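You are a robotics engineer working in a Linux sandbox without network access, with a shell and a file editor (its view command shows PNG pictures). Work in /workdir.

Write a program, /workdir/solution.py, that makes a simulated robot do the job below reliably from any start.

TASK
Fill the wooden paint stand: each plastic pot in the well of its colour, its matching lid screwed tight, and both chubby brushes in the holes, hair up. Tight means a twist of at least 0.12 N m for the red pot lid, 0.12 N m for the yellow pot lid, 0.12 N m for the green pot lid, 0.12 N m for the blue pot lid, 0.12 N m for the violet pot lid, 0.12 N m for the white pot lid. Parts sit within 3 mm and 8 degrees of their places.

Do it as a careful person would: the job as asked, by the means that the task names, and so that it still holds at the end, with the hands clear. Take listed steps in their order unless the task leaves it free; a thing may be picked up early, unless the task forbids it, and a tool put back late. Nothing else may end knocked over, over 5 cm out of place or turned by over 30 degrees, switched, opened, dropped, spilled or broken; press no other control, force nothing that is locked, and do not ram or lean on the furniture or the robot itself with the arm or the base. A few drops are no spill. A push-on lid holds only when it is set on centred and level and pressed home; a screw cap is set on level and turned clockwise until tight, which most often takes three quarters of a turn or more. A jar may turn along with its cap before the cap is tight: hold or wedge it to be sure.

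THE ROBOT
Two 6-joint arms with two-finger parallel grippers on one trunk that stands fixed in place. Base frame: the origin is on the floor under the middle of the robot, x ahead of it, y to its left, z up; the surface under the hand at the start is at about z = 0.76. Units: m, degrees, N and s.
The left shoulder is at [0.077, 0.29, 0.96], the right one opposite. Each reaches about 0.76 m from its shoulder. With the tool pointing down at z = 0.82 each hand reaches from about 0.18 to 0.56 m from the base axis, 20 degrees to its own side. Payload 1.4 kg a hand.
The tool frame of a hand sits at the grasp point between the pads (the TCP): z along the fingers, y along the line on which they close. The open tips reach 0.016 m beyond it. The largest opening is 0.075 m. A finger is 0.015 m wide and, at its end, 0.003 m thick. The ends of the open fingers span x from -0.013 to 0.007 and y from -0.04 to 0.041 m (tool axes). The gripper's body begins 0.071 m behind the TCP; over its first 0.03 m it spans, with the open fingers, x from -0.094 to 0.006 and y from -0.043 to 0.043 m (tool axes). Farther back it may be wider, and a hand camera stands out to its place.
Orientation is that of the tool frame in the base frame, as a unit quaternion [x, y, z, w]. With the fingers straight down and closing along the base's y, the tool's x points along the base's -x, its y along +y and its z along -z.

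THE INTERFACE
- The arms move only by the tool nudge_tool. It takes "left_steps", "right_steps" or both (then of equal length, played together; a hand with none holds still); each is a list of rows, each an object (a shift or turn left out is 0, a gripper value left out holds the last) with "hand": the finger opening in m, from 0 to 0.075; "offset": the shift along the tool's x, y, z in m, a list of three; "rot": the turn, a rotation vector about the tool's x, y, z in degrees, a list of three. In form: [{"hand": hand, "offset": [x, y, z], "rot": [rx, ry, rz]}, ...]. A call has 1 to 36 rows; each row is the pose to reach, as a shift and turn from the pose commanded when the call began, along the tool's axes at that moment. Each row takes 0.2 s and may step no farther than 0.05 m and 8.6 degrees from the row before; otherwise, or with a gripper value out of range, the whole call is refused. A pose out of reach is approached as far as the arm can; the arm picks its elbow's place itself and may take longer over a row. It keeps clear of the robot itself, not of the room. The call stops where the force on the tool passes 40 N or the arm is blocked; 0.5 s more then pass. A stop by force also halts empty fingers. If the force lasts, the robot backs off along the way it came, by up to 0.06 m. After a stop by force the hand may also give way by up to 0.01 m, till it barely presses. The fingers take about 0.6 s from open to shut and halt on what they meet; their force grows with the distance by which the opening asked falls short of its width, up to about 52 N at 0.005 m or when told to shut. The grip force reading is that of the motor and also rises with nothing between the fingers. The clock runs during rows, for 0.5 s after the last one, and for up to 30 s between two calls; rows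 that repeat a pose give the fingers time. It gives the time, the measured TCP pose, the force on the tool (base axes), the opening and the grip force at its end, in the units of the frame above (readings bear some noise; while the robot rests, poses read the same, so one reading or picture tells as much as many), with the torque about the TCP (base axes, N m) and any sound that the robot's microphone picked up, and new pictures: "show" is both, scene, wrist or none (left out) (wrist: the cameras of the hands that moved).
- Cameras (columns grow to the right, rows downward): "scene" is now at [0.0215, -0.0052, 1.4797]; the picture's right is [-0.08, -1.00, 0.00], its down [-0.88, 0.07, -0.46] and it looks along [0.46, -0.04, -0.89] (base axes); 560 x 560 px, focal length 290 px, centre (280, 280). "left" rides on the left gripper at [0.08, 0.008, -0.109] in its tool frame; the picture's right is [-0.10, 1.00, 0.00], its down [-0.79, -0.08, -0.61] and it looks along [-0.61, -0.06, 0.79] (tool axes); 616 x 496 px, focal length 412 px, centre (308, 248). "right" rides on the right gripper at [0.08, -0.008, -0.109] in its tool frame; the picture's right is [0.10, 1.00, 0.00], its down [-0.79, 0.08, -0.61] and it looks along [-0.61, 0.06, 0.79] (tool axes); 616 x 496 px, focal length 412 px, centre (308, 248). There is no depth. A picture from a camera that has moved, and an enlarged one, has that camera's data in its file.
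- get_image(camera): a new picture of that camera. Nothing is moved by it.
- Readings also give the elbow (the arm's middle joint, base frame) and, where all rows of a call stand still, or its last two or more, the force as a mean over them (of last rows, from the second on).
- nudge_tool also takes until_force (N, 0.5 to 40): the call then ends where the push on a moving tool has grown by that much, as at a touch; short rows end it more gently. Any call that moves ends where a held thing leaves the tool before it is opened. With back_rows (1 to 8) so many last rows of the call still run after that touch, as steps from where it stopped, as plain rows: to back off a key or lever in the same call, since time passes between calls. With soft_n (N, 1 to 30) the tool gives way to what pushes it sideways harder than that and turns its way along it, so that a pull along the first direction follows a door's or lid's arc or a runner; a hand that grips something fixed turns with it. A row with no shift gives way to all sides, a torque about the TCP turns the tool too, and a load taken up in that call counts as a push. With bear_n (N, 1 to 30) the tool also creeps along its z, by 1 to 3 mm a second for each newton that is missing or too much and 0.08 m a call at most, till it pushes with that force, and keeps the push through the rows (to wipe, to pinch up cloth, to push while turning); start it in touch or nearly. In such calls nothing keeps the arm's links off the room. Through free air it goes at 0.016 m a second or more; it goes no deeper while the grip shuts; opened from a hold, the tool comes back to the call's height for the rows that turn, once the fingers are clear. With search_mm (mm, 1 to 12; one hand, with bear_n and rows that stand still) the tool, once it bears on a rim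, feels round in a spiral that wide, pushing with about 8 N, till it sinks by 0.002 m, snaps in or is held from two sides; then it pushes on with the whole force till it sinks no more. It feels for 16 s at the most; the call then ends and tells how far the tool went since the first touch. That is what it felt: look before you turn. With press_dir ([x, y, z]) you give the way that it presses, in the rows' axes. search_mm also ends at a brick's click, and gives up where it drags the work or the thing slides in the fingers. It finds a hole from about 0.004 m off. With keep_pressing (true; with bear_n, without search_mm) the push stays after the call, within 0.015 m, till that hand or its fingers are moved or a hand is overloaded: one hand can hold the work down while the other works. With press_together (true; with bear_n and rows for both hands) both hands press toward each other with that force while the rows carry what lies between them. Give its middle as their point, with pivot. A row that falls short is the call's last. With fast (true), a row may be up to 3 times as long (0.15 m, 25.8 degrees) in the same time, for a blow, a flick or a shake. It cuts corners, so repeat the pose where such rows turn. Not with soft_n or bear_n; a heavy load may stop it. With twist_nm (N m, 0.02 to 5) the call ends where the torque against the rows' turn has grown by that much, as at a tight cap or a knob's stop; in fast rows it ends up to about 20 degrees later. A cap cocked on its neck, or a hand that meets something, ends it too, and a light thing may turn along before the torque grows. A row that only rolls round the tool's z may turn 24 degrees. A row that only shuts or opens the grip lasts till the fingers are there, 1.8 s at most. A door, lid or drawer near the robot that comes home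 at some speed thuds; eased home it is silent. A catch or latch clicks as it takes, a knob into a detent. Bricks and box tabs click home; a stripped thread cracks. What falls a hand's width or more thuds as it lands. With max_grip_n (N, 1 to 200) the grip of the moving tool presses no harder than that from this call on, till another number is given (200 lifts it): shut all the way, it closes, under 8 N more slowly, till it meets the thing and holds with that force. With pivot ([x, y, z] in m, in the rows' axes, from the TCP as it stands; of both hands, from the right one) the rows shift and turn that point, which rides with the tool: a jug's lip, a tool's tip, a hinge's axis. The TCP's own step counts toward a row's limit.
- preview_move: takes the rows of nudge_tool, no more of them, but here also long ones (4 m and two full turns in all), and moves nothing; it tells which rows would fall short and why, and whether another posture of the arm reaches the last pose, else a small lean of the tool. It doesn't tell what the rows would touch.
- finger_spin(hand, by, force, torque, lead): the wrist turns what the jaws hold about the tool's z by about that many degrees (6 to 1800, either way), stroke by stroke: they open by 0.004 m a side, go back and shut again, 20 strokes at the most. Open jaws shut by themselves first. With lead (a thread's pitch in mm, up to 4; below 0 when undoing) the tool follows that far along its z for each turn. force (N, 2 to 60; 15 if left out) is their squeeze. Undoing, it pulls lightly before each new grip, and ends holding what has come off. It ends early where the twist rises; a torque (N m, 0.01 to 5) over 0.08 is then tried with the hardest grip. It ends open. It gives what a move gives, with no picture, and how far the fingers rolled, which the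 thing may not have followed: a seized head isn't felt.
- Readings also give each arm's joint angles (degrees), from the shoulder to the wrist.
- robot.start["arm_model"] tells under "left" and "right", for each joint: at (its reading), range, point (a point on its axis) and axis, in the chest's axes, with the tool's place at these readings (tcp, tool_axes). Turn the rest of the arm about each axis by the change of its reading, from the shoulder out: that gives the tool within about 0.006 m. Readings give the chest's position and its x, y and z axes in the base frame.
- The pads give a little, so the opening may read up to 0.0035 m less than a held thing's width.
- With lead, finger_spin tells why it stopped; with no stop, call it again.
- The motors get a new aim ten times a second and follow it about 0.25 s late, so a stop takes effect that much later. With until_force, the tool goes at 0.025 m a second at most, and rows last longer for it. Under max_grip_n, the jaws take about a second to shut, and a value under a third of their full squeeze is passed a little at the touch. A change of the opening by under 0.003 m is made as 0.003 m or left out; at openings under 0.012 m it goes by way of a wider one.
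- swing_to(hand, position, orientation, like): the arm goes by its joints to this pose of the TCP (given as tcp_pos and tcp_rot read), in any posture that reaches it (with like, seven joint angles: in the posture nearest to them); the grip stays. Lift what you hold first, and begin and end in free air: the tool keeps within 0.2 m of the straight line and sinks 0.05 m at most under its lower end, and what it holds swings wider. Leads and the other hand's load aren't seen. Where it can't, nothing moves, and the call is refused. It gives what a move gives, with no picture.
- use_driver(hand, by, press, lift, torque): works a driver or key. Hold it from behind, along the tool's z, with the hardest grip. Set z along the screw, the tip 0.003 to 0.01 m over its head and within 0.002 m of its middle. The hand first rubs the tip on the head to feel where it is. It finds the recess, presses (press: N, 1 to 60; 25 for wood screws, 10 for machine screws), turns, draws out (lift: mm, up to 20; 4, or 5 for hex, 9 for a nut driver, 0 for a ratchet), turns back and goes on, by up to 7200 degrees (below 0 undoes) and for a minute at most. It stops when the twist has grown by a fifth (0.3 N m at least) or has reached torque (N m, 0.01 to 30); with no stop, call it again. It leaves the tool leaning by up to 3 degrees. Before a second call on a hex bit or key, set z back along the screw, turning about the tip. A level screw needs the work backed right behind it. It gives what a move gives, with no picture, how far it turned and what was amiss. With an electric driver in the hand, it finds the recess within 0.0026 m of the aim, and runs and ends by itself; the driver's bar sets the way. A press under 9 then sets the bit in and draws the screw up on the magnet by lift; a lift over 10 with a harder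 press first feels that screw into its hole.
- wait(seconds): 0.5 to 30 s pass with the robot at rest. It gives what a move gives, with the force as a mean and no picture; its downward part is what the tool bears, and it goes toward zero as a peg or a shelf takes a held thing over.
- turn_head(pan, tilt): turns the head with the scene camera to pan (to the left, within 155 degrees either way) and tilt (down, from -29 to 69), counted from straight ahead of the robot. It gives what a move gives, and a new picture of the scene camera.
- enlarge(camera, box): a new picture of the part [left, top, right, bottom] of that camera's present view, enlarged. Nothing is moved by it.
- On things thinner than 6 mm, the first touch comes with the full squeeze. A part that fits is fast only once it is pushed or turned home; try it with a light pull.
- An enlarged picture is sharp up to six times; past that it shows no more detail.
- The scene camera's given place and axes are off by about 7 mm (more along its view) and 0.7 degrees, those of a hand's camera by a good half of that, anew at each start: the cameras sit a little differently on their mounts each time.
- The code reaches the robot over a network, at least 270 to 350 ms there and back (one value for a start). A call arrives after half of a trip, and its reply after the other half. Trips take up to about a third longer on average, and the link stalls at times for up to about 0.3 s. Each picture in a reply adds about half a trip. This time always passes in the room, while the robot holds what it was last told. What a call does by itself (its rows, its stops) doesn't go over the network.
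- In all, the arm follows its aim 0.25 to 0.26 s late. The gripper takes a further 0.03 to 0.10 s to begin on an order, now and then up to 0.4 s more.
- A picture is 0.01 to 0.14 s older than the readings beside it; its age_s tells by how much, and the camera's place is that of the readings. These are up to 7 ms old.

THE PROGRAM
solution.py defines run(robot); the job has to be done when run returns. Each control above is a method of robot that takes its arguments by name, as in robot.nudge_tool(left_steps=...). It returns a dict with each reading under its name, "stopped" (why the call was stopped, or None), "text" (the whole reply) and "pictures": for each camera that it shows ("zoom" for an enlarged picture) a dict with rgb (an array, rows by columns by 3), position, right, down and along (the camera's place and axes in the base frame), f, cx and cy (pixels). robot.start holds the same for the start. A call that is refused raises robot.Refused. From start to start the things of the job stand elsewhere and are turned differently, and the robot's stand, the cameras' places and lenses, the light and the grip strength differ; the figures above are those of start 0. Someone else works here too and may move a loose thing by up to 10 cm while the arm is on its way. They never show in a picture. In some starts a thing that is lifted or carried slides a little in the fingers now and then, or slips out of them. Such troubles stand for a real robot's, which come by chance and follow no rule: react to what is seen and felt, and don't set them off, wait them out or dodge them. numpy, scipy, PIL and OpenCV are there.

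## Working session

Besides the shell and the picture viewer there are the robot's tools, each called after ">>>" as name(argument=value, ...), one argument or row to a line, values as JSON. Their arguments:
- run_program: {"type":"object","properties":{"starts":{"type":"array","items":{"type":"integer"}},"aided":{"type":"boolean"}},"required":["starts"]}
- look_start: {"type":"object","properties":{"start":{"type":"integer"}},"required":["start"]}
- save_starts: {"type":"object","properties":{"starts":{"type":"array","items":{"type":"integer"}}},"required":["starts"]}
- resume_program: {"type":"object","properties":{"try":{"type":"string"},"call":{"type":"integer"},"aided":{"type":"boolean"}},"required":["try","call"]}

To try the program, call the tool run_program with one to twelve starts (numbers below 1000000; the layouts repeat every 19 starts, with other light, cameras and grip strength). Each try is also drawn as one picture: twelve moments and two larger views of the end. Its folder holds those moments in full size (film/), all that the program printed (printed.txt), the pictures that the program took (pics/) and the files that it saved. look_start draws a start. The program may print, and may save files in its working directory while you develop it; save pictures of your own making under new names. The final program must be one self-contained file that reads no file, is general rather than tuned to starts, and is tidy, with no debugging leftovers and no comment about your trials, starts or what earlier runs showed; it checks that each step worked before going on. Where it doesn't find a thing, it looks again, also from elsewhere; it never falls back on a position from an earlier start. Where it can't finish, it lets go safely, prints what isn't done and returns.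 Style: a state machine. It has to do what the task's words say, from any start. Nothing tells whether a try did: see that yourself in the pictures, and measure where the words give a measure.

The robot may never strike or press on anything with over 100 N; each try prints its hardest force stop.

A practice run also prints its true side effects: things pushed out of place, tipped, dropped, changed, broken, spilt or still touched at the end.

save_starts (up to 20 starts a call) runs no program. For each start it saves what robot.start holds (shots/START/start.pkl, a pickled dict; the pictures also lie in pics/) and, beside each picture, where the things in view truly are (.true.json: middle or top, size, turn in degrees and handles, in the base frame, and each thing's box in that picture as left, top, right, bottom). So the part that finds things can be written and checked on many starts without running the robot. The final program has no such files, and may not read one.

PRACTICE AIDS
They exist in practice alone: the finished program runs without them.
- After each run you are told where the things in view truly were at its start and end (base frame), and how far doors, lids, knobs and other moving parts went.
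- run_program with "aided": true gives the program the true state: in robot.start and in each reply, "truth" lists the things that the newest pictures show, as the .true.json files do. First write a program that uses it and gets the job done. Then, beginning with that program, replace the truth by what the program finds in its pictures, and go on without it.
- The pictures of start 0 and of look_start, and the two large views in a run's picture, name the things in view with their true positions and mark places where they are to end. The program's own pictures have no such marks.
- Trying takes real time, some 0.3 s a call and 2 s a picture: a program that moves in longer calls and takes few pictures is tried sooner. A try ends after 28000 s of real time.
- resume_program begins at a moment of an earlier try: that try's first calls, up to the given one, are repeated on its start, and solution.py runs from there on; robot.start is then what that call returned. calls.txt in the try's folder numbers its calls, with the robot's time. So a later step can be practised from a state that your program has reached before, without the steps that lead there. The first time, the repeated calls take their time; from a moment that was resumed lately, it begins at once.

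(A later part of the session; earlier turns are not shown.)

```bash
cd /workdir && cat see.py
```

```text
from hand import *

# ---------------------------------------------------------------- pictures

HUES = {'red': (358, 13, 24), 'green': (136, 30, 46), 'blue': (223, 10, 17), 'violet': (265, 15, 25)}


class View:
    """A picture with its camera's true pose."""

    def __init__(self, picture, camera, in_front=()):
        self.rgb = picture['rgb'].astype(np.float32) / 255
        self.camera, self.focal = camera, picture['f']
        self.centre = np.array([picture['cx'], picture['cy']]) - 0.5
        self.hsv = cv2.split(cv2.cvtColor(cv2.GaussianBlur(self.rgb, (0, 0), 0.8), cv2.COLOR_RGB2HSV))
        self.maps = {}
        self.open = np.zeros(self.rgb.shape[:2], np.float32)
        self.open[2:-2, 2:-2] = 1
        self.hide(in_front)

    def hide(self, parts):
        for corners in parts:
            cv2.fillConvexPoly(self.open, cv2.convexHull(self.pixels(corners).round().astype(np.int32)), 0)

    def behind(self, things):
        """A copy without what some things hide."""
        view = copy(self)
        view.open = self.open.copy()
        view.hide(apply(thing.pose, thing.outline() * 1.12) for thing in things)
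        return view

    def of(self, thing, others):
        """A copy without what is hidden by those of the others that are nearer than a thing."""
        return self.behind(other for other in others if norm((other.pose - self.camera)[:2, 3]) < norm((thing.pose - self.camera)[:2, 3]))

    @property
    def eye(self):
        return self.camera[:3, 3]

    def pixels(self, points):
        p = apply(inv(self.camera), points)
        return p[..., :2] / np.maximum(p[..., 2:], 0.005) * self.focal + self.centre

    def rays(self, pixels):
        flat = (pixels - self.centre) / self.focal
        return np.concatenate([flat, np.ones_like(flat[..., :1])], -1) @ self.camera[:3, :3].T

    def scale(self, point):
        """Pixels to a metre at a point."""
        return self.focal / max(apply(inv(self.camera), point)[2], 0.02)

    def at_height(self, points, height):
        """The points, moved along their lines of sight to a height."""
        return self.eye + (points - self.eye) * ((height - self.eye[2]) / (points[..., 2] - self.eye[2]))[..., None]

    def sample(self, image, pixels):
        pixels = pixels.astype(np.float32)
        return cv2.remap(image, pixels[..., 0], pixels[..., 1], cv2.INTER_LINEAR)

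    def like(self, paint):
        """For each pixel, 0 to 1: how much it looks like a paint, or like two joined by |, mostly the first."""
        if paint not in self.maps:
            hue, saturation, value = self.hsv

            def near(middle, inner, outer):
                return ramp(np.abs((hue - middle + 180) % 360 - 180), outer, inner)

            if '|' in paint:
                mostly, partly = paint.split('|')
                found = np.maximum(self.like(mostly), 0.8 * self.like(partly))
            elif paint == 'white':
                found = ramp(saturation - 0.15 * near(196, 14, 24), 0.32, 0.17) * ramp(value, 0.18, 0.3)
            elif paint == 'metal':
                found = ramp(saturation, 0.34, 0.22) * ramp(value, 0.1, 0.18)
            elif paint == 'yellow':
                found = near(51, 11, 17) * ramp(saturation, 0.55, 0.68) * ramp(value, 0.15, 0.25)
            elif paint == 'wood':
                found = near(35, 12, 20) * ramp(saturation, 0.18, 0.26) * ramp(saturation, 0.72, 0.62) * ramp(value, 0.1, 0.2)
            elif paint == 'table':
                found = near(196, 8, 14) * ramp(saturation, 0.5, 0.7)
            else:
                found = near(*HUES[paint]) * ramp(saturation, 0.25, 0.42) * ramp(value, 0.04, 0.09)
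            self.maps[paint] = found.astype(np.float32)
        return self.maps[paint]


class Camera:
    def __init__(self, robot, name):
        self.robot, self.name, self.first = robot, name, robot.start['pictures'][name]

    def shows(self, place, in_front, points):
        """For each point, 0 to 1: whether a picture from a pose would show it."""
        view = View(self.first, place, in_front)
        return view.sample(view.open, view.pixels(points).reshape(-1, points.shape[-2], 2)).reshape(points.shape[:-1])

    def view(self, place, around=None, in_front=()):
        """A new picture from this true pose, enlarged around some points if any are given."""
        if around is None:
            return View(self.robot.get_image(camera=self.name)['pictures'][self.name], place, in_front)
        pixels, size = View(self.first, place).pixels(around), np.array(self.first['rgb'].shape[1::-1])
        half = np.clip(np.ptp(pixels, axis=0) / size, 0.15, 1).max() * size / 2
        middle = np.clip((pixels.min(0) + pixels.max(0)) / 2, half, size - half)
        frame = np.r_[middle - half, middle + half].round().astype(int).tolist()
        return View(self.robot.enlarge(camera=self.name, box=frame)['pictures']['zoom'], place, in_front)


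def contrast(a, b, clear=0.06):
    """0 to 1: how clearly two colours differ."""
    step = norm(a - b) / (norm(a + b) / 2 + 0.2)
    return step**2 / (step**2 + clear**2)


# ---------------------------------------------------------------- what things look like


class StandLooks:
    """The top of the stand: coloured rings and dark holes in wood. Face 0 is the background."""

    SPAN = 0.3
    MIDDLES = np.array([(*place, 0) for place in (*WELLS.values(), *HOLES)])
    RADII = np.array([0.025] * len(WELLS) + [0.00675] * len(HOLES))
    FACES = np.r_[2 + np.arange(len(WELLS)), 0, 0]
    paints = [None, 'wood', *WELLS]

    def faces_met(self, eye, rays):
        met = eye - rays * eye[2] / rays[..., 2:]
        gaps = norm(met[..., None, :] - self.MIDDLES) - self.RADII
        return np.where(gaps.min(-1) < 0, self.FACES[gaps.argmin(-1)], (np.abs(met[..., :2]) < STAND_HALF).all(-1))

    def contour(self, eye):
        rims = [circle(radius) + middle for radius, middle in zip(self.RADII, self.MIDDLES)]
        corners = np.array([[1, 1, 0], [-1, 1, 0], [-1, -1, 0], [1, -1, 0]]) * np.r_[STAND_HALF, 0]
        sides = np.roll(corners, 1, 0) - corners
        edges = corners + np.linspace(0.04, 0.96, 24)[:, None, None] * sides
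        return np.vstack([*rims, *edges]), np.vstack([np.cross(Z, circle(1))] * len(rims) + [unit(sides)] * len(edges))


class RoundLooks:
    """Stacked cylinders as (low, high, radius in mm, paint), each with a side and an end face. Face 0 is the background."""

    SPAN = 0.018

    def __init__(self, parts):
        self.low, self.high, self.radius = np.array([part[:3] for part in parts]).T / 1000
        self.paints = [None, *(part[3] for part in parts for _ in range(2))]

    def cast(self, eye, rays):
        """How far along each ray the thing is met, and the face there."""
        o, d = eye[..., None, :], rays[..., None, :]
        a, b = (d[..., :2] ** 2).sum(-1) + 1e-15, (o[..., :2] * d[..., :2]).sum(-1)
        square = b * b - a * ((o[..., :2] ** 2).sum(-1) - self.radius**2)
        root = np.sqrt(np.maximum(square, 0))
        to_low, to_high = ((z - o[..., 2]) / (d[..., 2] + 1e-15) for z in (self.low, self.high))
        side, end = (-b - root) / a, np.minimum(to_low, to_high)
        met = np.maximum(side, end)
        met = np.where((square > 0) & (met < np.minimum((root - b) / a, np.maximum(to_low, to_high))), met, np.inf)
        part, met = met.argmin(-1), met.min(-1)
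        at_end = np.take_along_axis(end > side, part[..., None], -1)[..., 0]
        return met, np.where(np.isfinite(met), 1 + 2 * part + at_end, 0)

    def faces_met(self, eye, rays):
        return self.cast(eye, rays)[1]

    def contour(self, eye):
        """Points and directions of the rims and flanks that can be seen."""
        points, directions = [], []
        for low, high, radius in zip(self.low, self.high, self.radius):
            for z in sorted({round(low, 4), round(high, 4)}):
                points.append(circle(radius, z, int(radius / 0.0003)))
                directions.append(unit(np.cross(Z, points[-1])))
            for sign in (1, -1):
                a = np.arctan2(eye[1], eye[0]) + sign * np.arccos(radius / max(radius, norm(eye[:2])))
                points.append(radius * np.array([np.cos(a), np.sin(a), 0]) + np.arange(low + 0.0008, high, 0.0015)[:, None] * Z)
                directions.append(0 * points[-1] + Z)
        points, directions = np.vstack(points), np.vstack(directions)
        seen = self.cast(eye, points - eye)[0] > 1 - 0.0006 / norm(eye)
        return points[seen], directions[seen]


def looks_of(thing):
    colour = thing.colour
    label = [] if colour == 'white' else [(-14.3, 4.6, 17.91, f'{colour}|white')]
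    body = [(-19, -17.3, 16.4, 'white'), (-17.3, 6.8, 17.9, 'white'), *label]
    return RoundLooks({
        'pot': body + [(6.8, 17.3, 15.9, 'white'), (17.29, 17.31, 14.3, colour)],
        'jar': body + [(6.8, 9.2, 15.9, 'white'), (9.2, 20.7, 18.15, colour)],
        'lid': [(-6, 5.6, 18.1, colour)],
        'brush': [(-78, -76.5, 5, 'wood'), (-76.5, 28, 5.9, 'wood'), (28, 53.5, 5.5, 'metal'), (53.5, 68, 5.2, 'wood')],
    }[thing.kind])


# ---------------------------------------------------------------- fitting looks to pictures


def spread(shifts, degrees):
    return np.r_[np.broadcast_to(shifts, 3), np.radians(np.broadcast_to(degrees, 3))]


def find_edges(view, looks, place, reach, grain):
    """Contour points, the edges found across them, their normals, merits and weights; the reach counts in grains."""
    eye = apply(inv(place), view.eye)
    points, directions = looks.contour(eye)
    pixels = view.pixels(apply(place, points))
    normals = unit(view.pixels(apply(place, points + 1e-4 * directions)) - pixels)[:, ::-1] * [1, -1]

    def across(image, offsets):
        return view.sample(image, pixels[:, None] + grain * normals[:, None] * offsets[..., None])

    before, after = (looks.faces_met(eye, view.rays(pixels + k * grain * normals) @ place[:3, :3]) for k in (-1.5, 1.5))
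    keep = (before != after) & (across(view.open, np.array([-4, 0, 4])).min(1) > 0.9)
    points, pixels, normals, before, after = (a[keep] for a in (points, pixels, normals, before, after))
    if not keep.any():
        return points, pixels, normals, np.zeros(0), np.zeros(0)
    steps, each = np.arange(-reach - 2, reach + 2.5), np.arange(len(points))
    likes = np.array([across(view.like(paint or looks.paints[1]), steps) for paint in looks.paints])
    first, second = likes[before, each], likes[after, each]
    first, second = (np.where(face[:, None] > 0, 0.2 + 0.8 * own, 1 - 0.6 * other)
                     for face, own, other in ((before, first, second), (after, second, first)))
    colours = across(view.rgb, steps)
    merit = first[:, :-4] * second[:, 4:] * contrast(colours[:, 3:-1], colours[:, 1:-3])
    weight = np.array([0.3 if looks.paints[a] == looks.paints[b] else 1 for a, b in zip(before, after)])
    best = (merit * (1 - 0.4 * (steps[2:-2] / (reach + 1)) ** 2)).argmax(1)
    offset, fine = steps[2:-2][best], np.arange(-2, 2.1, 0.5)
    for _ in range(2):
        slope = (np.diff(across(view.rgb, offset[:, None] + fine), axis=1) ** 2).sum(2) + 1e-9
        offset = offset + slope @ (fine[1:] - 0.25) / slope.sum(1)
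    return points, pixels + grain * normals * offset[:, None], normals, merit[each, best], weight


def fit(views, looks, guess, leeway, axes=np.eye(3), reach=0.003):
    """Moves a pose onto the edges in some views, with a leeway along and about the given axes.

    Each view may show the thing a little larger or smaller, and those after the first also a little shifted.
    Gives the pose, the share of the contour that lies on edges and the number of points that do.
    """
    centre, frame = guess[:3, 3], pose(axes, guess[:3, 3])
    scales = [view.scale(centre) for view in views]
    grains = [max(1, 0.00022 * scale) for scale in scales]
    sights = [along(centre - view.eye, centre)[:3, :3] for view in views]
    for i, view in enumerate(views):
        leeway = np.r_[leeway, [0.001 if i else 1e-6] * 2, norm(centre - view.eye) * (0.6 / scales[i] + 0.00005) / looks.SPAN]
    x, nudges = np.zeros(len(leeway)), 1e-6 * np.eye(len(leeway) + 1, len(leeway), -1)

    def placed(x):
        return frame @ twist(x) @ inv(frame) @ guess

    def shown(x, i):
        return shift(x[..., 6 + 3 * i:9 + 3 * i] @ sights[i].T) @ placed(x)

    for steps in np.geomspace(np.clip(reach * scales[0] / grains[0], 3, 18), 2, 5).round():
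        found = [find_edges(view, looks, shown(x, i), steps, grains[i]) for i, view in enumerate(views)]
        merits, shares = (np.concatenate([edges[k] for edges in found]) for k in (3, 4))
        for _ in range(3):
            misses = np.hstack([((views[i].pixels(apply(shown(x + nudges, i), points)) - edges) * normals).sum(-1) / grains[i]
                                for i, (points, edges, normals, *_) in enumerate(found)])
            slopes = (misses[1:] - misses[0]) * 1e6
            weights = shares * merits / (1 + (misses[0] / (steps / 3)) ** 2) / (steps / 2) ** 2
            x = x - np.linalg.solve(slopes * weights @ slopes.T + np.diag(leeway**-2.0), slopes @ (weights * misses[0]) + x / leeway**2)
    support = shares * ramp(merits, 0.05, 0.3) * ramp(np.abs(misses[0]), 2.2, 0.8)
    owner = np.concatenate([np.full(len(edges[0]), i) for i, edges in enumerate(found)])
    return placed(x), np.mean([support[owner == i].sum() / max(shares[owner == i].sum(), 24) for i in range(len(views))]), support.sum()


def match_round(view, looks, centre, axes, span):
    """For each axis: the best pose within a span across the line of sight, and how well its paints agree."""
    cell, half = 0.0016, 20
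    count = int(span / cell)
    steps = np.arange(-half - count, half + count + 1) * cell
    grid = apply(along(centre - view.eye, centre), np.stack(np.meshgrid(steps, steps, [0]), -1)[:, :, 0])
    middle, inner = slice(count, len(steps) - count), slice(half, len(steps) - half)
    places = along(axes, centre)
    met = looks.faces_met(apply(inv(places), view.eye)[:, None, None], (grid[middle, middle] - view.eye) @ places[:, None, :3, :3])
    pixels = view.pixels(grid)
    seen = view.sample(view.open, pixels)

    def total(regions, image):
        windows = sliding_window_view(image, met.shape[1:]).reshape(-1, met[0].size)
        return regions.reshape(len(axes), -1).astype(np.float32) @ windows.T

    paints = sorted(set(looks.paints[1:]))
    likes = [view.sample(view.like(paint), pixels) * seen for paint in paints]
    regions = [np.array([own == paint for own in looks.paints])[met] for paint in paints]
    areas = np.array([total(region, seen) for region in regions]) + 1e-3
    shares = np.array([total(region, like) for region, like in zip(regions, likes)]) / areas
    around = maximum_filter(met > 0, (1, 5, 5)) & (met == 0)
    spill = total(around, np.max([like * (0.4 if paint == 'white' and len(paints) > 1 else 1)
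                                  for paint, like in zip(paints, likes) if '|' not in paint], 0)) / (total(around, seen) + 1e-3)
    shown = areas.sum(0) / (met > 0).sum((1, 2))[:, None]
    colours = view.sample(view.rgb, pixels)
    steps = np.maximum(*(contrast(np.roll(colours, 1, k), np.roll(colours, -1, k), 0.1) for k in (0, 1)))
    border = maximum_filter(met > 0, (1, 3, 3)) & maximum_filter(met == 0, (1, 3, 3))
    edges = total(border, steps * seen) / (total(border, seen) + 1e-3)
    painted = (shares * areas**0.7).sum(0) / (areas**0.7).sum(0) - 0.4 * spill
    merits = painted * (0.3 + 0.7 * ramp(edges, 0.1, 0.8)) * ramp(shown, 0.2, 0.6)
    return along(axes, grid[inner, inner].reshape(-1, 3)[merits.argmax(1)]), merits.max(1)


def match_brush(view, places):
    """For each pose: how well a wooden handle with a metal ferrule stands out there."""
    spine = apply(places, np.r_[-0.075, np.linspace(-0.072, 0.024, 13), np.linspace(0.032, 0.05, 4)][:, None] * Z)
    side = unit(np.cross(places[:, None, :3, 2], spine - view.eye))
    side[:, 0] = places[:, :3, 2]

    def at(image, offset):
        return view.sample(image, view.pixels(spine + offset * side))

    flanks = [contrast(at(view.rgb, 0.003 * sign), at(view.rgb, 0.008 * sign)) for sign in (1, -1)]
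    flanks[0][:, 0] = 1
    seen = at(view.open, 0)
    handle, ferrule = (((at(view.like(paint), 0) * np.minimum(*flanks) - 0.3) * seen)[:, part].sum(1) / np.maximum(seen[:, part].sum(1), least)
                       for paint, part, least in (('wood', slice(14), 5), ('metal', slice(14, 18), 2)))
    return np.sqrt(np.maximum((handle + 0.3) * (ferrule + 0.3), 0))


def agreement(view, thing, places):
    """For each pose: how well the thing's paints agree with a view."""
    if thing.kind == 'brush':
        return match_brush(view, places)
    return np.hstack([match_round(view, looks_of(thing), place[:3, 3], place[None, :3, 2], 0.002)[1] for place in places])


def best_fit(views, thing, places, merits, odds, leeway, axes=np.eye(3), count=4):
    """Fits the most promising of some poses; gives the best pose and its merit.

    A pose ranks higher the more of the pictures it explains and the better its odds are.
    """
    radius, low, high = SIZES[thing.kind]

    def rank(places, merits, views):
        slants = np.radians([angle(places[..., :3, 2], view.eye - places[..., :3, 3]) for view in views])
        return (merits + odds(places) - 0.2) * (np.pi * radius * np.abs(np.cos(slants)) + 2 * (high - low) * np.sin(slants)).mean(0) ** 0.5

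    found, ranks = [], rank(places, merits, views[:1])
    while len(found) < count and ranks.max() > 0:
        guess = places[ranks.argmax()]
        ranks[(angle(places[:, :3, 2], guess[:3, 2]) < 12) & (norm(places[:, :3, 3] - guess[:3, 3]) < 0.005)] = 0
        if len(views) > 1:
            depths = np.linspace(-0.015, 0.015, 11)
            deeper = shift(depths[:, None] * unit(guess[:3, 3] - views[0].eye)) @ guess
            guess = deeper[(agreement(views[1], thing, deeper) - 5 * np.abs(depths)).argmax()]
        place, support, _ = fit(views, looks_of(thing), guess, leeway, axes)
        found.append((place, (support + np.mean([agreement(view, thing, place[None]) for view in views])) / 2))
    return max(found, key=lambda entry: rank(*entry, views), default=(None, 0))


# ---------------------------------------------------------------- finding things


def spot_stand(view, near, span, yaws):
    """The stand's rough pose, by its rings, within a span of a pose."""
    cell = 0.003
    steps = np.arange(-span - 0.12, span + 0.12, cell)
    grid = np.stack(np.meshgrid(steps, steps, [0], indexing='ij'), -1)[:, :, 0]
    pixels = view.pixels(apply(near, grid))
    radii = norm(np.stack(np.mgrid[-11:12, -11:12], -1)) * cell
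    ring, around = ((np.abs(radii - r) < 0.0035).astype(np.float32) for r in (0.0215, 0.03))
    rings = [cv2.filter2D(view.sample(view.like(colour), pixels), -1, ring / ring.sum() - around / around.sum()) for colour in WELLS]
    votes = np.array([sum(np.roll(found, -np.round(middle[:2] / cell).astype(int), (0, 1))
                          for found, middle in zip(rings, apply(spin(float(yaw)), StandLooks.MIDDLES))) for yaw in yaws])
    k, i, j = np.unravel_index(votes.argmax(), votes.shape)
    return near @ shift(grid[i, j]) @ spin(float(yaws[k]))


def find_stand(view, near, span, leeway):
    """The stand's pose as a view shows it: close to a pose or else within a span of it; None if it is not seen."""
    for wide in (False, True):
        place = spot_stand(view, near, span, range(-24, 25, 4)) if wide else near
        for reach in (0.004, 0.002):
            place, support, count = fit([view], StandLooks(), place, leeway, reach=reach)
        if support > 0.52 and count > 20:
            return place


def seeds(view, thing, low, high):
    """Where the thing may be in a level rectangle: the middles of patches of its colour, or of its ferrule."""
    paint, width, count = ('metal', 0.012, 20) if thing.kind == 'brush' else (thing.colour, 0.03, 5)
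    cell = 0.002
    grid = np.stack(np.meshgrid(np.arange(low[0], high[0], cell), np.arange(low[1], high[1], cell), [0.785]), -1)[:, :, 0]
    pixels = view.pixels(grid)
    found = view.sample(view.like(paint) * view.open, pixels)
    strength = np.subtract(*(cv2.GaussianBlur(found, (0, 0), k * width / cell) for k in (0.3, 0.9)))
    peaks = (strength == maximum_filter(strength, int(1.2 * width / cell))) & (strength > 0.08)
    return grid[peaks][np.argsort(-strength[peaks])[:count]]


def resting(view, thing, places, floor):
    """Poses, moved along the line of sight till the thing rests on a floor."""
    depth = places[..., 2, 3] - apply(places, thing.outline())[..., 2].min(-1)
    return pose(places[..., :3, :3], view.at_height(places[..., :3, 3], floor + depth))


def askew(places):
    """Degrees from standing or lying."""
    return np.abs((angle(places[..., :3, 2], Z) + 45) % 90 - 45)


def floor_under(view, thing, place, stand):
    """The height of what a thing rests on: the stand, a wooden board, rests on that or, also if it leans, the table."""
    if (np.abs(apply(inv(stand), place[:3, 3])[:2]) < STAND_HALF).all():
        return STAND_TOP
    pixels = view.pixels(circle(0.03, BOARD) + place[:3, 3] * [1, 1, 0])
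    wood, table = (view.sample(view.like(paint), pixels[None]).sum() for paint in ('wood', 'table'))
    if wood < max(table, 8) or askew(place) > 9:
        return TABLE
    return ON_RESTS - thing.radius if thing.kind == 'brush' else BOARD


def find_on(views, thing, points, floor, known=None):
    """The pose and merit of a thing that rests on a floor near some points of the first view, or as it is known to."""
    view = views[0]
    if thing.kind == 'brush':
        nudges = shift(np.array([(0, y, z - FERRULE) for y in (-0.002, 0, 0.002) for z in (-0.004, 0, 0.004)]))
        lying = spin(np.arange(0, 360, 2.0)[:, None]) @ spin(90.0, Y) @ nudges
        places = (shift(view.at_height(np.array(points), floor + thing.radius))[:, None, None] @ lying).reshape(-1, 4, 4)
        merits, turns = match_brush(view, places), [1.5, 1.5, 10]
    else:
        axes = directions([0, 14, 27], 14) if thing.kind == 'lid' else directions([0, 20, 90, 160, 180], 15)
        places, merits = match_round(view, looks_of(thing), view.at_height(points[0], floor + SIZES[thing.kind][2]), axes, 0.02)
        places, turns = resting(view, thing, places, floor), 9

    def odds(places):
        changed = 0 if known is None else ramp(angle(places[..., :3, 2], known[:3, 2]), 10, 40) + ramp(norm((places - known)[..., :3, 3]), 0.004, 0.016)
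        return -0.05 * ramp(askew(places), 5, 12) - 0.1 * (places[..., 2, 2] < -0.5) - 0.05 * changed

    if known is not None:
        places, merits = np.r_[[known], places], np.r_[2, merits]
    return best_fit(views, thing, places, merits, odds, spread([0.005, 0.005, 0.002 * len(views) ** 2], turns), count=5)


def seat(view, thing, place, floor):
    """A pose from a single view, made to rest on a floor, and upright if it nearly is."""
    flat = angle(place[:3, 2], Z) < 7
    place = resting(view, thing, along(Z, place[:3, 3]) if flat else place, floor)
    return fit([view], looks_of(thing), place, spread([0.02, 0.02, 0.0015], 0.1 if flat else [2, 2, 5]), reach=0.0015)[0]


def find_at(view, thing, seed, stand, known=None):
    """The pose and merit of a thing that rests near a point of a view from above."""
    place, merit = find_on([view], thing, [seed], floor_under(view, thing, shift(seed), stand), known)
    if place is None:
        return None, 0
    floor = floor_under(view, thing, place, stand)
    return seat(view, thing, place, floor), merit * ramp(abs(Thing(thing.kind, None, place).bottom() - floor), 0.03, 0.012)


def find_again(views, thing):
    """The pose and merit of a thing that should rest about where it was."""
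    points = [thing.mark]
    if thing.kind == 'brush':
        points += list(seeds(views[0], thing, thing.mark - 0.035, thing.mark + 0.035)[:4])
    return find_on(views, thing, points, thing.bottom(), thing.pose)


def find_near(views, thing, guess, leeway, hand):
    """The pose and merit of a thing that is held close to a pose; it may have turned between the pads of a hand."""
    axes, pads = hand[:3, :3], hand @ shift(0.01 * Z)
    if thing.kind == 'brush':
        slides = np.array([a * axes[:, 1] + b * np.cross(axes[:, 1], guess[:3, 2]) + c * guess[:3, 2] for a, b, c in product(
            np.linspace(-1, 1, 5) * leeway[1], np.linspace(-0.005, 0.005, 5), np.linspace(-0.016, 0.016, 9))])
        places = (shift(slides)[:, None] @ pads @ spin(np.arange(-24, 25, 1.5), Y) @ inv(pads) @ guess).reshape(-1, 4, 4)
        merits = np.mean([match_brush(view, places) for view in views], 0)
    else:
        turned = pads @ spin(np.arange(-24, 25, 3.0), Y) @ inv(pads) @ guess
        places, merits = match_round(views[0], looks_of(thing), guess[:3, 3], turned[:, :3, 2], 0.01)

    def odds(places):
        return -0.005 * angle(places[..., :3, 2], guess[:3, 2]) - 4 * norm(places[..., :3, 3] - guess[:3, 3])

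    return best_fit(views, thing, np.r_[[guess], places], np.r_[2, merits], odds, leeway, axes, count=3)


def find_home(views, thing, home):
    """The pose and merit of a thing that should stand in its place in the stand, where it can only lean."""
    foot = home @ shift((SIZES[thing.kind][1] + 0.01) * Z)
    if thing.kind == 'brush':
        for view in views:
            view.hide([apply(foot, np.r_[circle(0.008, -0.012), circle(0.008, HOLE_DEPTH - 0.01)])])
    places = shift(foot[:3, 3]) @ along(directions([0, 2, 4], 2), np.zeros(3)) @ inv(foot) @ home
    place = places[sum(agreement(view, thing, places) for view in views).argmax()]
    place, support, _ = fit(views, looks_of(thing), place, spread([0.003, 0.003, 0.001], 3), reach=0.002)
    return place, (support + np.mean([agreement(view, thing, place[None]) for view in views])) / 2
```

```bash
cd /workdir && sed -n 1,370p job.py
```

```text
from see import *

# ---------------------------------------------------------------- what is known of the table

TRUNK = Solid(box((-0.2, -0.45, 0.7), (0.168, 0.45, 0.89)))
STRIP_HALF = 0.12
USUAL_MERIT = {'pot': 0.88, 'lid': 0.92, 'jar': 0.86, 'brush': 0.84}


def credit(thing, merit):
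    """Above 0 where a match in a wide view is good enough to be believed."""
    return merit - USUAL_MERIT[thing.kind] + 0.26


def stands_at(thing, spot):
    return norm(thing.pose[:3, 3] - spot[:3, 3]) < 0.02 and angle(thing.pose[:3, 2], Z) < 10


def hole_of(home):
    return home[:3, 3] * [1, 1, 0] + STAND_TOP * Z


class Table:
    """The stand and the things of the job. The bench is the place where the stand was first seen."""

    def __init__(self, stand):
        self.bench = self.stand = stand
        self.paints = {colour: [Thing('pot', colour, None), Thing('lid', colour, None)] for colour in WELLS}
        self.brushes = [Thing('brush', 'chubby', None) for _ in HOLES]
        self.rests = {}

    def things(self):
        return [thing for group in (*self.paints.values(), self.brushes) for thing in group]

    def placed(self, *but):
        return [thing for thing in self.things() if thing.pose is not None and thing not in but]

    def obstacles(self, *but):
        stand = Solid(apply(self.stand, box((*-STAND_HALF, TABLE - STAND_TOP), (*STAND_HALF, 0))))
        clutter = Solid(apply(self.bench, box((0.135, -0.7, -0.03), (0.5, 0.7, 0.012))))
        return [TRUNK, stand, clutter, *(rest for pair in self.rests.values() for rest in pair), *self.placed(*but)]

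    def note(self, thing, place):
        """Records where a thing rests; under a brush that lies high there are two wooden rests."""
        thing.pose = place
        if thing.kind == 'brush' and place is not None and abs(place[2, 3] - ON_RESTS) < 0.007:
            frame = pose(np.array([place[:3, 2], np.cross(Z, place[:3, 2]), Z]).T, place[:3, 3] * [1, 1, 0])
            self.rests[thing] = [Solid(apply(frame, box((x - 0.005, -0.015, TABLE), (x + 0.005, 0.015, 0.782)))) for x in (-0.061, 0.019)]

    def taken(self, point, *but):
        """Whether a known thing is at a point."""
        return any(thing.distance(point) < 0.006 for thing in self.placed(*but))

    def homes(self, thing):
        """The places in the stand that are meant for a thing."""
        if thing.kind == 'brush':
            return [self.stand @ shift([*hole, -SIZES['brush'][1] - HOLE_DEPTH]) for hole in HOLES]
        return [self.stand @ shift([*WELLS[thing.colour], -SIZES['pot'][1] - WELL_DEPTH])]

    def strip(self):
        """Places on the free strip of the table between the boards, and how handy each is."""
        front = np.clip(0.26 - self.bench[0, 3], -0.135, -0.115)
        ways = np.array(list(product(front + np.arange(0, 0.21, 0.04), np.linspace(-STRIP_HALF, STRIP_HALF, 25), [TABLE - STAND_TOP])))
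        places = self.bench @ shift(ways)
        free = self.obstacles()[1].distance(places[:, :3, 3] + 0.01 * Z) > 0.035
        return places[free], front - ways[free, 0]

    def spot(self, thing, wanted_y):
        """A pose for a thing to stand on the free strip."""
        places, handy = self.strip()
        places = places @ shift(-SIZES[thing.kind][1] * Z)
        room = np.min([other.distance(places[:, :3, 3]) for other in self.placed(thing)], 0, initial=1)
        return places[(handy + 10 * np.minimum(room, 0.075) - np.abs(places[:, 1, 3] - wanted_y)).argmax()]


# ---------------------------------------------------------------- the job

LID_SET, LID_TIGHT, NECK_DEPTH = 0.019, 0.015, 0.006
TABLE_TURN, AIR_TURN = 520, 150
STOP_TWIST, SLIP_TWIST = 0.42, 0.27
CLOSE_MERIT = 0.52
PATIENCE = 9
HEAD_LEEWAY = spread(0.01, [0.7, 0.7, 1.4])
CLEAR_SIGHT = np.array([-0.3, 0, 0.95])
CALIBRATION_VIEWS = [(0, 0, 0, 0.27), (70, 15, 60, 0.24), (0, 25, 0, 0.21), (-70, 15, -60, 0.24), (0, 15, 90, 0.19), (20, 15, -90, 0.19)]


class Job:
    def __init__(self, robot):
        self.robot = robot
        readings = dict(robot.start)
        self.arms = [Arm(robot, side, readings) for side in ('left', 'right')]
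        self.cameras = {name: Camera(robot, name) for name in ('scene', 'left', 'right')}
        self.table = self.head = self.task = None
        self.calibrated, self.done, self.covered, self.tight = set(), set(), set(), set()
        self.troubles, self.barren = Counter(), []
        self.dice = np.random.default_rng(0)

    def other(self, arm):
        return self.arms[arm is self.arms[0]]

    def holder(self, thing):
        return next((arm for arm in self.arms if arm.load is thing), None)

    def obstacles(self, arm, *but):
        """What an arm has to keep clear of, the other arm included."""
        for each in self.arms:
            if each.load:
                each.load.pose = each.load_pose
        return (self.table.obstacles(arm.load, *but) if self.table else [TRUNK]) + [Solid(part) for part in self.other(arm).parts()]

    def travel(self, arm, goal):
        arm.travel(goal, self.obstacles(arm))

    def park(self, arm):
        arm.park(self.obstacles(arm))

    def varied(self, merits):
        """The merits, shaken up after trouble so that another way gets its turn."""
        return merits + 0.12 * min(self.troubles[self.task], 4) * self.dice.random(merits.shape)

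    # ------------------------------------------------------------ looking

    def view(self, name, camera, around, arms, parts):
        """A view, enlarged around some points, in which some arms and parts hide what lies behind them."""
        depth = 1 if around is None else apply(inv(camera), around.mean(0))[2] + 0.005
        limbs = [filled(part, 0.008) for arm in arms for part in arm.parts()]
        limbs = [points[(0.02 < ahead) & (ahead < depth)] for points in limbs for ahead in [apply(inv(camera), points)[:, 2]]]
        return self.cameras[name].view(camera, around, [part for part in parts + limbs if len(part) > 2])

    def look(self, arm, around=None):
        arm.settle()
        return self.view(arm.side, arm.camera, around, [self.other(arm)], arm.parts()[:5])

    def look_down(self, around):
        return self.view('scene', self.head, around, self.arms, [TRUNK.corners])

    def look_at(self, arm, thing, margin):
        return self.look(arm, (apply(thing.pose, thing.outline())[:, None] + circle(margin, 0, 4)).reshape(-1, 3))

    def go_over(self, arm, point, yaw, lean, toward, height):
        """Brings a camera over a point, or as near as the arm can."""
        root = arm.model.root[:3, 3]
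        bearing = np.degrees(np.arctan2(*(point - root)[1::-1]))
        tool = spin(bearing + toward) @ spin(-lean, Y) @ spin(yaw - toward) @ pose(DOWN)
        sight = apply(tool, unit(CLEAR_SIGHT))
        tool = shift(point + sight * height / sight[2] - apply(tool, arm.model.mount[:3, 3])) @ tool
        while arm.model.margin(tool) < 4 and norm(tool[:2, 3] - root[:2]) > 0.2:
            tool[:2, 3] += 0.01 * unit(root[:2] - tool[:2, 3])
        self.travel(arm, tool)

    def go_to_see(self, arm, thing, points, eye, near, tilts):
        """Brings a camera to see some points at a thing from another side than an eye does, with the arm close to a pose."""
        target, mount, ways = points.mean(0), arm.model.mount, directions(tilts, 15)
        sight = pose(along(CLEAR_SIGHT, np.zeros(3))[:3, :3], mount[:3, 3])
        tools = along(-ways, target)[:, None] @ SPINS[::2] @ shift(-0.21 * Z) @ inv(sight)
        rays = points + np.linspace(0.1, 0.9, 17)[:, None, None, None] * (target + 0.21 * ways[:, None] - points)
        open_air = ramp(np.min([obstacle.distance(rays.reshape(-1, 3)) for obstacle in self.obstacles(arm, thing)], 0), 0, 0.008)
        seen = open_air.reshape(rays.shape[:-1]).min(0)[:, None] * self.cameras[arm.side].shows(mount, hand_parts(arm.opening)[:5], apply(inv(tools), points))
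        if thing.kind == 'brush':
            axis = thing.pose[:3, 2]
            apart = 90 - np.abs(90 - angle(np.cross(ways, axis), np.cross(eye - target, axis)))
            sides = ramp(apart, 10, 55) * ramp(norm(np.cross(ways, axis)), 0.4, 0.85)
        else:
            sides = ramp(angle(ways, eye - target), 10, 38)
        merits = self.varied(4 * seen.mean(-1) + 2 * sides[:, None] - 0.3 * norm(arm.model.joints(tools) - arm.model.joints(near)))
        usable = (arm.model.margin(tools) > 4) & (seen.mean(-1) > 0.4)
        tools = tools[usable][np.argsort(-merits[usable])]
        for first in range(0, len(tools), 60):
            free = clearance(tools[first:first + 60], arm.outline(), self.obstacles(arm), BOARD, 0.03) > 0.022
            if free.any():
                return self.travel(arm, tools[first + free.argmax()])
        raise Trouble(f'the {arm.side} hand finds no place to look from')

    def anchor(self, view):
        """How far a view's camera is off, by the stand that it shows."""
        seen = find_stand(view, self.table.stand, 0.03, spread(0.003, [0.3, 0.3, 0.6]))
        if seen is None or norm(seen[:3, 3] - self.table.stand[:3, 3]) > 0.015:
            raise Trouble('the stand is not where it was')
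        return self.table.stand @ inv(seen)

    def find_resting(self, views, thing):
        """Updates where a thing rests from close views."""
        place, merit = find_again(views, thing)
        if merit < CLOSE_MERIT:
            self.barren.append(Thing(thing.kind, thing.colour, thing.pose))
            thing.pose = None
            raise Trouble(f'the {thing} is not where it was')
        if thing.kind != 'brush' and angle(place[:3, 2], Z) < 7:
            place = shift(place[:3, 3])
        self.table.note(thing, aligned(thing.pose, place))

    def find_held(self, views, holder, leeway):
        """Updates where a thing is in a hand."""
        thing = holder.load
        holder.check_grip(thing)
        place, merit = find_near(views, thing, holder.load_pose, leeway, holder.tool)
        if merit < 0.35:
            raise Trouble(f'the {thing} is not seen in the {holder.side} hand')
        thing.pose = aligned(holder.load_pose, place)

    def measure_load(self, arm):
        """Checks the grip; a brush lies in line with the hand's camera, which cannot tell how it has turned."""
        arm.check_grip(arm.load)
        arm.load.pose = arm.load_pose
        if arm.load.kind != 'brush':
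            self.find_held([self.look_at(arm, arm.load, 0.008)], arm, spread([0.002, 0.001, 0.002], [1, 5, 1]))
            arm.grip = inv(arm.tool) @ arm.load.pose

    def views_of_brush(self, arm, brush, hole, eye):
        """Two views, set right by the stand, of an upright brush and its hole: from another side than an eye's, and from a third."""
        points, views = np.r_[apply(brush.pose, np.linspace(-0.05, 0.02, 4)[:, None] * Z), hole + circle(0.025, 0.002, 4)], []
        for _ in range(2):
            self.go_to_see(arm, brush, points, eye, arm.tool, (35, 45, 55, 65))
            view = self.look(arm, hole + box((-0.07, -0.07, -0.01), (0.07, 0.07, 0.13)))
            view.camera = self.anchor(view.behind([*self.done, brush])) @ view.camera
            views.append(view.of(brush, self.done))
            eye = view.eye
        self.park(arm)
        return views

    def confirm(self, areas):
        """Confirms the things where they were, in views of level areas; forgets those that are gone."""
        table = self.table
        planted = [brush for brush in table.placed() if brush.kind == 'brush' and brush.pose[2, 2] > 0.9]
        for thing in table.placed(*self.done, *planted, *(arm.load for arm in self.arms)):
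            view = min(areas, key=lambda area: norm(area[1].mean(0) - thing.pose[:3, 3]))[0]
            place, merit = find_at(view, thing, thing.mark, table.stand, thing.pose)
            table.note(thing, place if credit(thing, merit) > 0.03 else None)

    def search(self, areas):
        """Seeks the things whose places are not known, in views of level areas."""
        for colour, group in self.table.paints.items():
            lost = [thing for thing in group if thing.pose is None]
            if colour in self.covered and len(lost) == len(group):
                kinds = ['jar'] if colour in self.tight else ['jar', 'pot', 'lid']
                found = self.candidates(areas, [Thing(kind, colour, None) for kind in kinds])
                if found:
                    group[:] = lost = [Thing(kind, colour, None) for kind in (['jar'] if found[0].kind == 'jar' else ['pot', 'lid'])]
            self.assign(lost, areas)
        self.assign([brush for brush in self.table.brushes if brush.pose is None], areas)

    def candidates(self, areas, sought):
        """Believable matches for things of one colour, the best first."""
        found = []
        for (view, corners), kind in product(areas, sorted({thing.kind for thing in sought})):
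            for seed in seeds(view, Thing(kind, sought[0].colour, None), corners.min(0), corners.max(0)):
                if not self.table.taken(seed):
                    thing = Thing(kind, sought[0].colour, None)
                    thing.pose, merit = find_at(view, thing, seed, self.table.stand)
                    doubt = sum(str(other) == str(thing) and other.distance(seed) < 0.02 for other in self.barren)
                    found.append((credit(thing, merit) - 0.12 * doubt, thing))
        return [thing for merit, thing in sorted(found, key=lambda entry: -entry[0]) if merit > 0]

    def assign(self, lost, areas):
        for match in self.candidates(areas, lost):
            thing = next((thing for thing in lost if thing.kind == match.kind and thing.pose is None), None)
            if thing and not self.table.taken(match.pose[:3, 3]):
                self.table.note(thing, match.pose)

    # ------------------------------------------------------------ getting a thing into the right grip

    def rate_at(self, arm, thing, place, grasps, *but):
        """Merit of each grasp, at each spin, of a thing that stands at a place."""
        on_strip = abs(apply(inv(self.table.bench), place[:3, 3])[1]) < STRIP_HALF + 0.005
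        floor = TABLE if on_strip else np.clip(Thing(thing.kind, None, place).bottom(), TABLE, BOARD)
        return rate(arm.model, place @ SPINS @ grasps[:, None], thing.opening, self.table.obstacles(thing, *but), floor)

    def rate_load(self, arm, place, *but):
        return self.rate_at(arm, arm.load, place, inv(arm.grip)[None], *but)[0]

    def take(self, arm, thing, tool, find, tilts):
        """Looks at a thing from two sides and grips it close to a planned pose, unless it lies otherwise than thought."""
        grasp, back, views = inv(thing.pose) @ tool, shift(-APPROACH * Z), []
        arm.set_opening(thing.opening)
        points = thing.mark + thing.radius * directions([0, 90, 180], 90) + np.linspace(-3, 1, 6)[:, None] * (thing.mark - thing.pose[:3, 3]) / 2
        self.go_to_see(arm, thing, points, apply(tool @ back, arm.model.mount[:3, 3]), tool @ back, tilts)
        for margin, turned in ((0.025, 25), (0.012, 12)):
            if views:
                self.travel(arm, thing.pose @ grasp @ back)
            views.insert(0, self.look_at(arm, thing, margin))
            find(views)
            if angle((thing.pose @ grasp)[:3, :3].T, tool[:3, :3].T).max() > turned:
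                return False
        arm.glide(thing.pose @ grasp @ shift(-0.035 * Z), 0.02)
        arm.glide(thing.pose @ grasp)
        arm.shut_on(thing)
        return True

    def pick_up(self, thing, prospects):
        grasps, merits = GRASPS[thing.kind]
        totals = self.varied(np.array([self.rate_at(arm, thing, thing.pose, grasps) + (merits + prospects[arm])[:, None] for arm in self.arms]))
        if not np.isfinite(totals.max()):
            raise Trouble(f'no hand can get at the {thing}')
        side, grasp, spun = np.unravel_index(totals.argmax(), totals.shape)
        arm = self.arms[side]
        self.park(self.other(arm))
        if self.take(arm, thing, thing.pose @ SPINS[spun] @ grasps[grasp], lambda views: self.find_resting(views, thing), (0, 15, 30, 45, 55)):
            arm.move(shift(0.04 * Z) @ arm.aim, 0.008)
            self.measure_load(arm)

    def meet(self, giver, prospects, sweep=0):
        """The free hand grips what the other one holds, in the air, where that one can turn it through a sweep."""
        taker, thing = self.other(giver), giver.load
        grasps, merits = GRASPS[thing.kind]
        merits, spins = merits + prospects, SPINS[::2]
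        held = inv(giver.grip)
        solids = [Solid(apply(held, part)) for part in hand_parts(giver.opening)]
        tools = (spins @ grasps[np.isfinite(merits), None]).reshape(-1, 4, 4)
        gaps = np.min([clearance(tools @ shift(-back * Z), hand_outline(opening), solids, -1)
                       for back, opening in ((0, giver.opening), (0, thing.opening), (0.03, thing.opening))], 0)
        merits = np.repeat(merits[np.isfinite(merits)], len(spins)) + np.where(gaps > 0.003, 2 * ramp(gaps, 0, 0.012), -np.inf)
        best = np.argsort(-merits)[:60]
        tools, merits = tools[best], merits[best]
        x, obstacles = self.table.bench[0, 3], self.table.obstacles(thing)
        points = np.array(list(product((x - 0.12, x - 0.06, x), (-0.03, 0, 0.03), (0.87, 0.9, 0.94, 0.98))))
        places = (along(directions(range(0, 181, 30), 30), points[:, None])[:, :, None] @ spins).reshape(-1, 4, 4)
        swept = spin(-np.arange(0, sweep + 1, 30.0)) @ held
        for tool in swept:
            places = places[(giver.model.margin(places @ tool) > 3) & (apply(places @ tool, WRIST_FROM_TOOL)[:, 2] > 0.88)]
        for tool in swept:
            places = places[clearance(places @ tool, giver.outline(), obstacles, BOARD) > 0.015]
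        aims = places[:, None] @ tools
        wrists = apply(aims, WRIST_FROM_TOOL)
        margins = np.minimum(taker.model.margin(aims), giver.model.margin(places @ held)[:, None])
        apart = taker.sign * (wrists - apply(places @ held, WRIST_FROM_TOOL)[:, None])[..., 1]
        totals = self.varied(merits + 2 * ramp(margins, 3, 14) + 2 * ramp(apart, 0.1, 0.35) - 12 * places[:, None, 2, 3])
        totals[(margins < 3) | (apart < 0.12) | (wrists[..., 2] < 0.88)] = -np.inf
        for i, j in zip(*np.unravel_index(np.argsort(-totals, axis=None)[:1000], totals.shape)):
            way = aims[i, j] @ shift([0 * Z, -APPROACH * Z])
            if np.isfinite(totals[i, j]) and taker.model.margin(way[1]) > -5:
                if clearance(way, hand_outline(thing.opening), obstacles, BOARD).min() > 0.018:
                    break
        else:
            raise Trouble(f'the hands cannot meet at the {thing}')
        self.park(taker)
        self.travel(giver, places[i] @ held)
        thing.pose = giver.load_pose
        if not self.take(taker, thing, thing.pose @ tools[j], lambda views: self.find_held(views, giver, spread(0.005, 3)), (30, 45, 60, 75, 90)):
            raise Trouble(f'the {thing} has turned in the {giver.side} hand')

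    def hover(self, arm, goal, *but, height=HOVER, unveil=False):
        """Brings the load over a goal, a brush from the side; gives the goal, spun to suit.

        To unveil the goal, the load keeps as far aside as it takes for the hand's camera to see past it.
        """
        tools = goal @ SPINS @ inv(arm.grip)
        merits = self.rate_load(arm, goal, *but) - 0.03 * norm(arm.model.joints(tools) - arm.joints)
        best = self.varied(merits + np.abs(tools[:, 1, 2]) * (arm.load.kind == 'brush')).argmax()
        down = (tools[best] @ arm.model.mount)[:3, 1]
        aside = unveil * max(0.034 - 0.06 * down[2], 0) * unit(down * [1, 1, 0])
        self.park(self.other(arm))
        self.travel(arm, shift(height * Z + aside) @ tools[best])
        return goal @ SPINS[best]

    def set_down(self, arm, goal):
        goal = self.hover(arm, goal, height=0.025)
        self.measure_load(arm)
        arm.glide(shift(0.003 * Z) @ aligned(arm.load_pose, goal) @ inv(arm.grip))
        arm.press(0.008)
        arm.release()

    def bring(self, thing, goal, *but):
        """Gets a thing into a hand that can set it at a goal, by way of the table or the other hand if need be."""
        grasps = GRASPS[thing.kind][0]
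        for _ in range(7):
            holder = self.holder(thing)
            if holder and self.rate_load(holder, goal, *but).max() > 0.5:
                return holder
            spot = self.table.spot(thing, 0)
```

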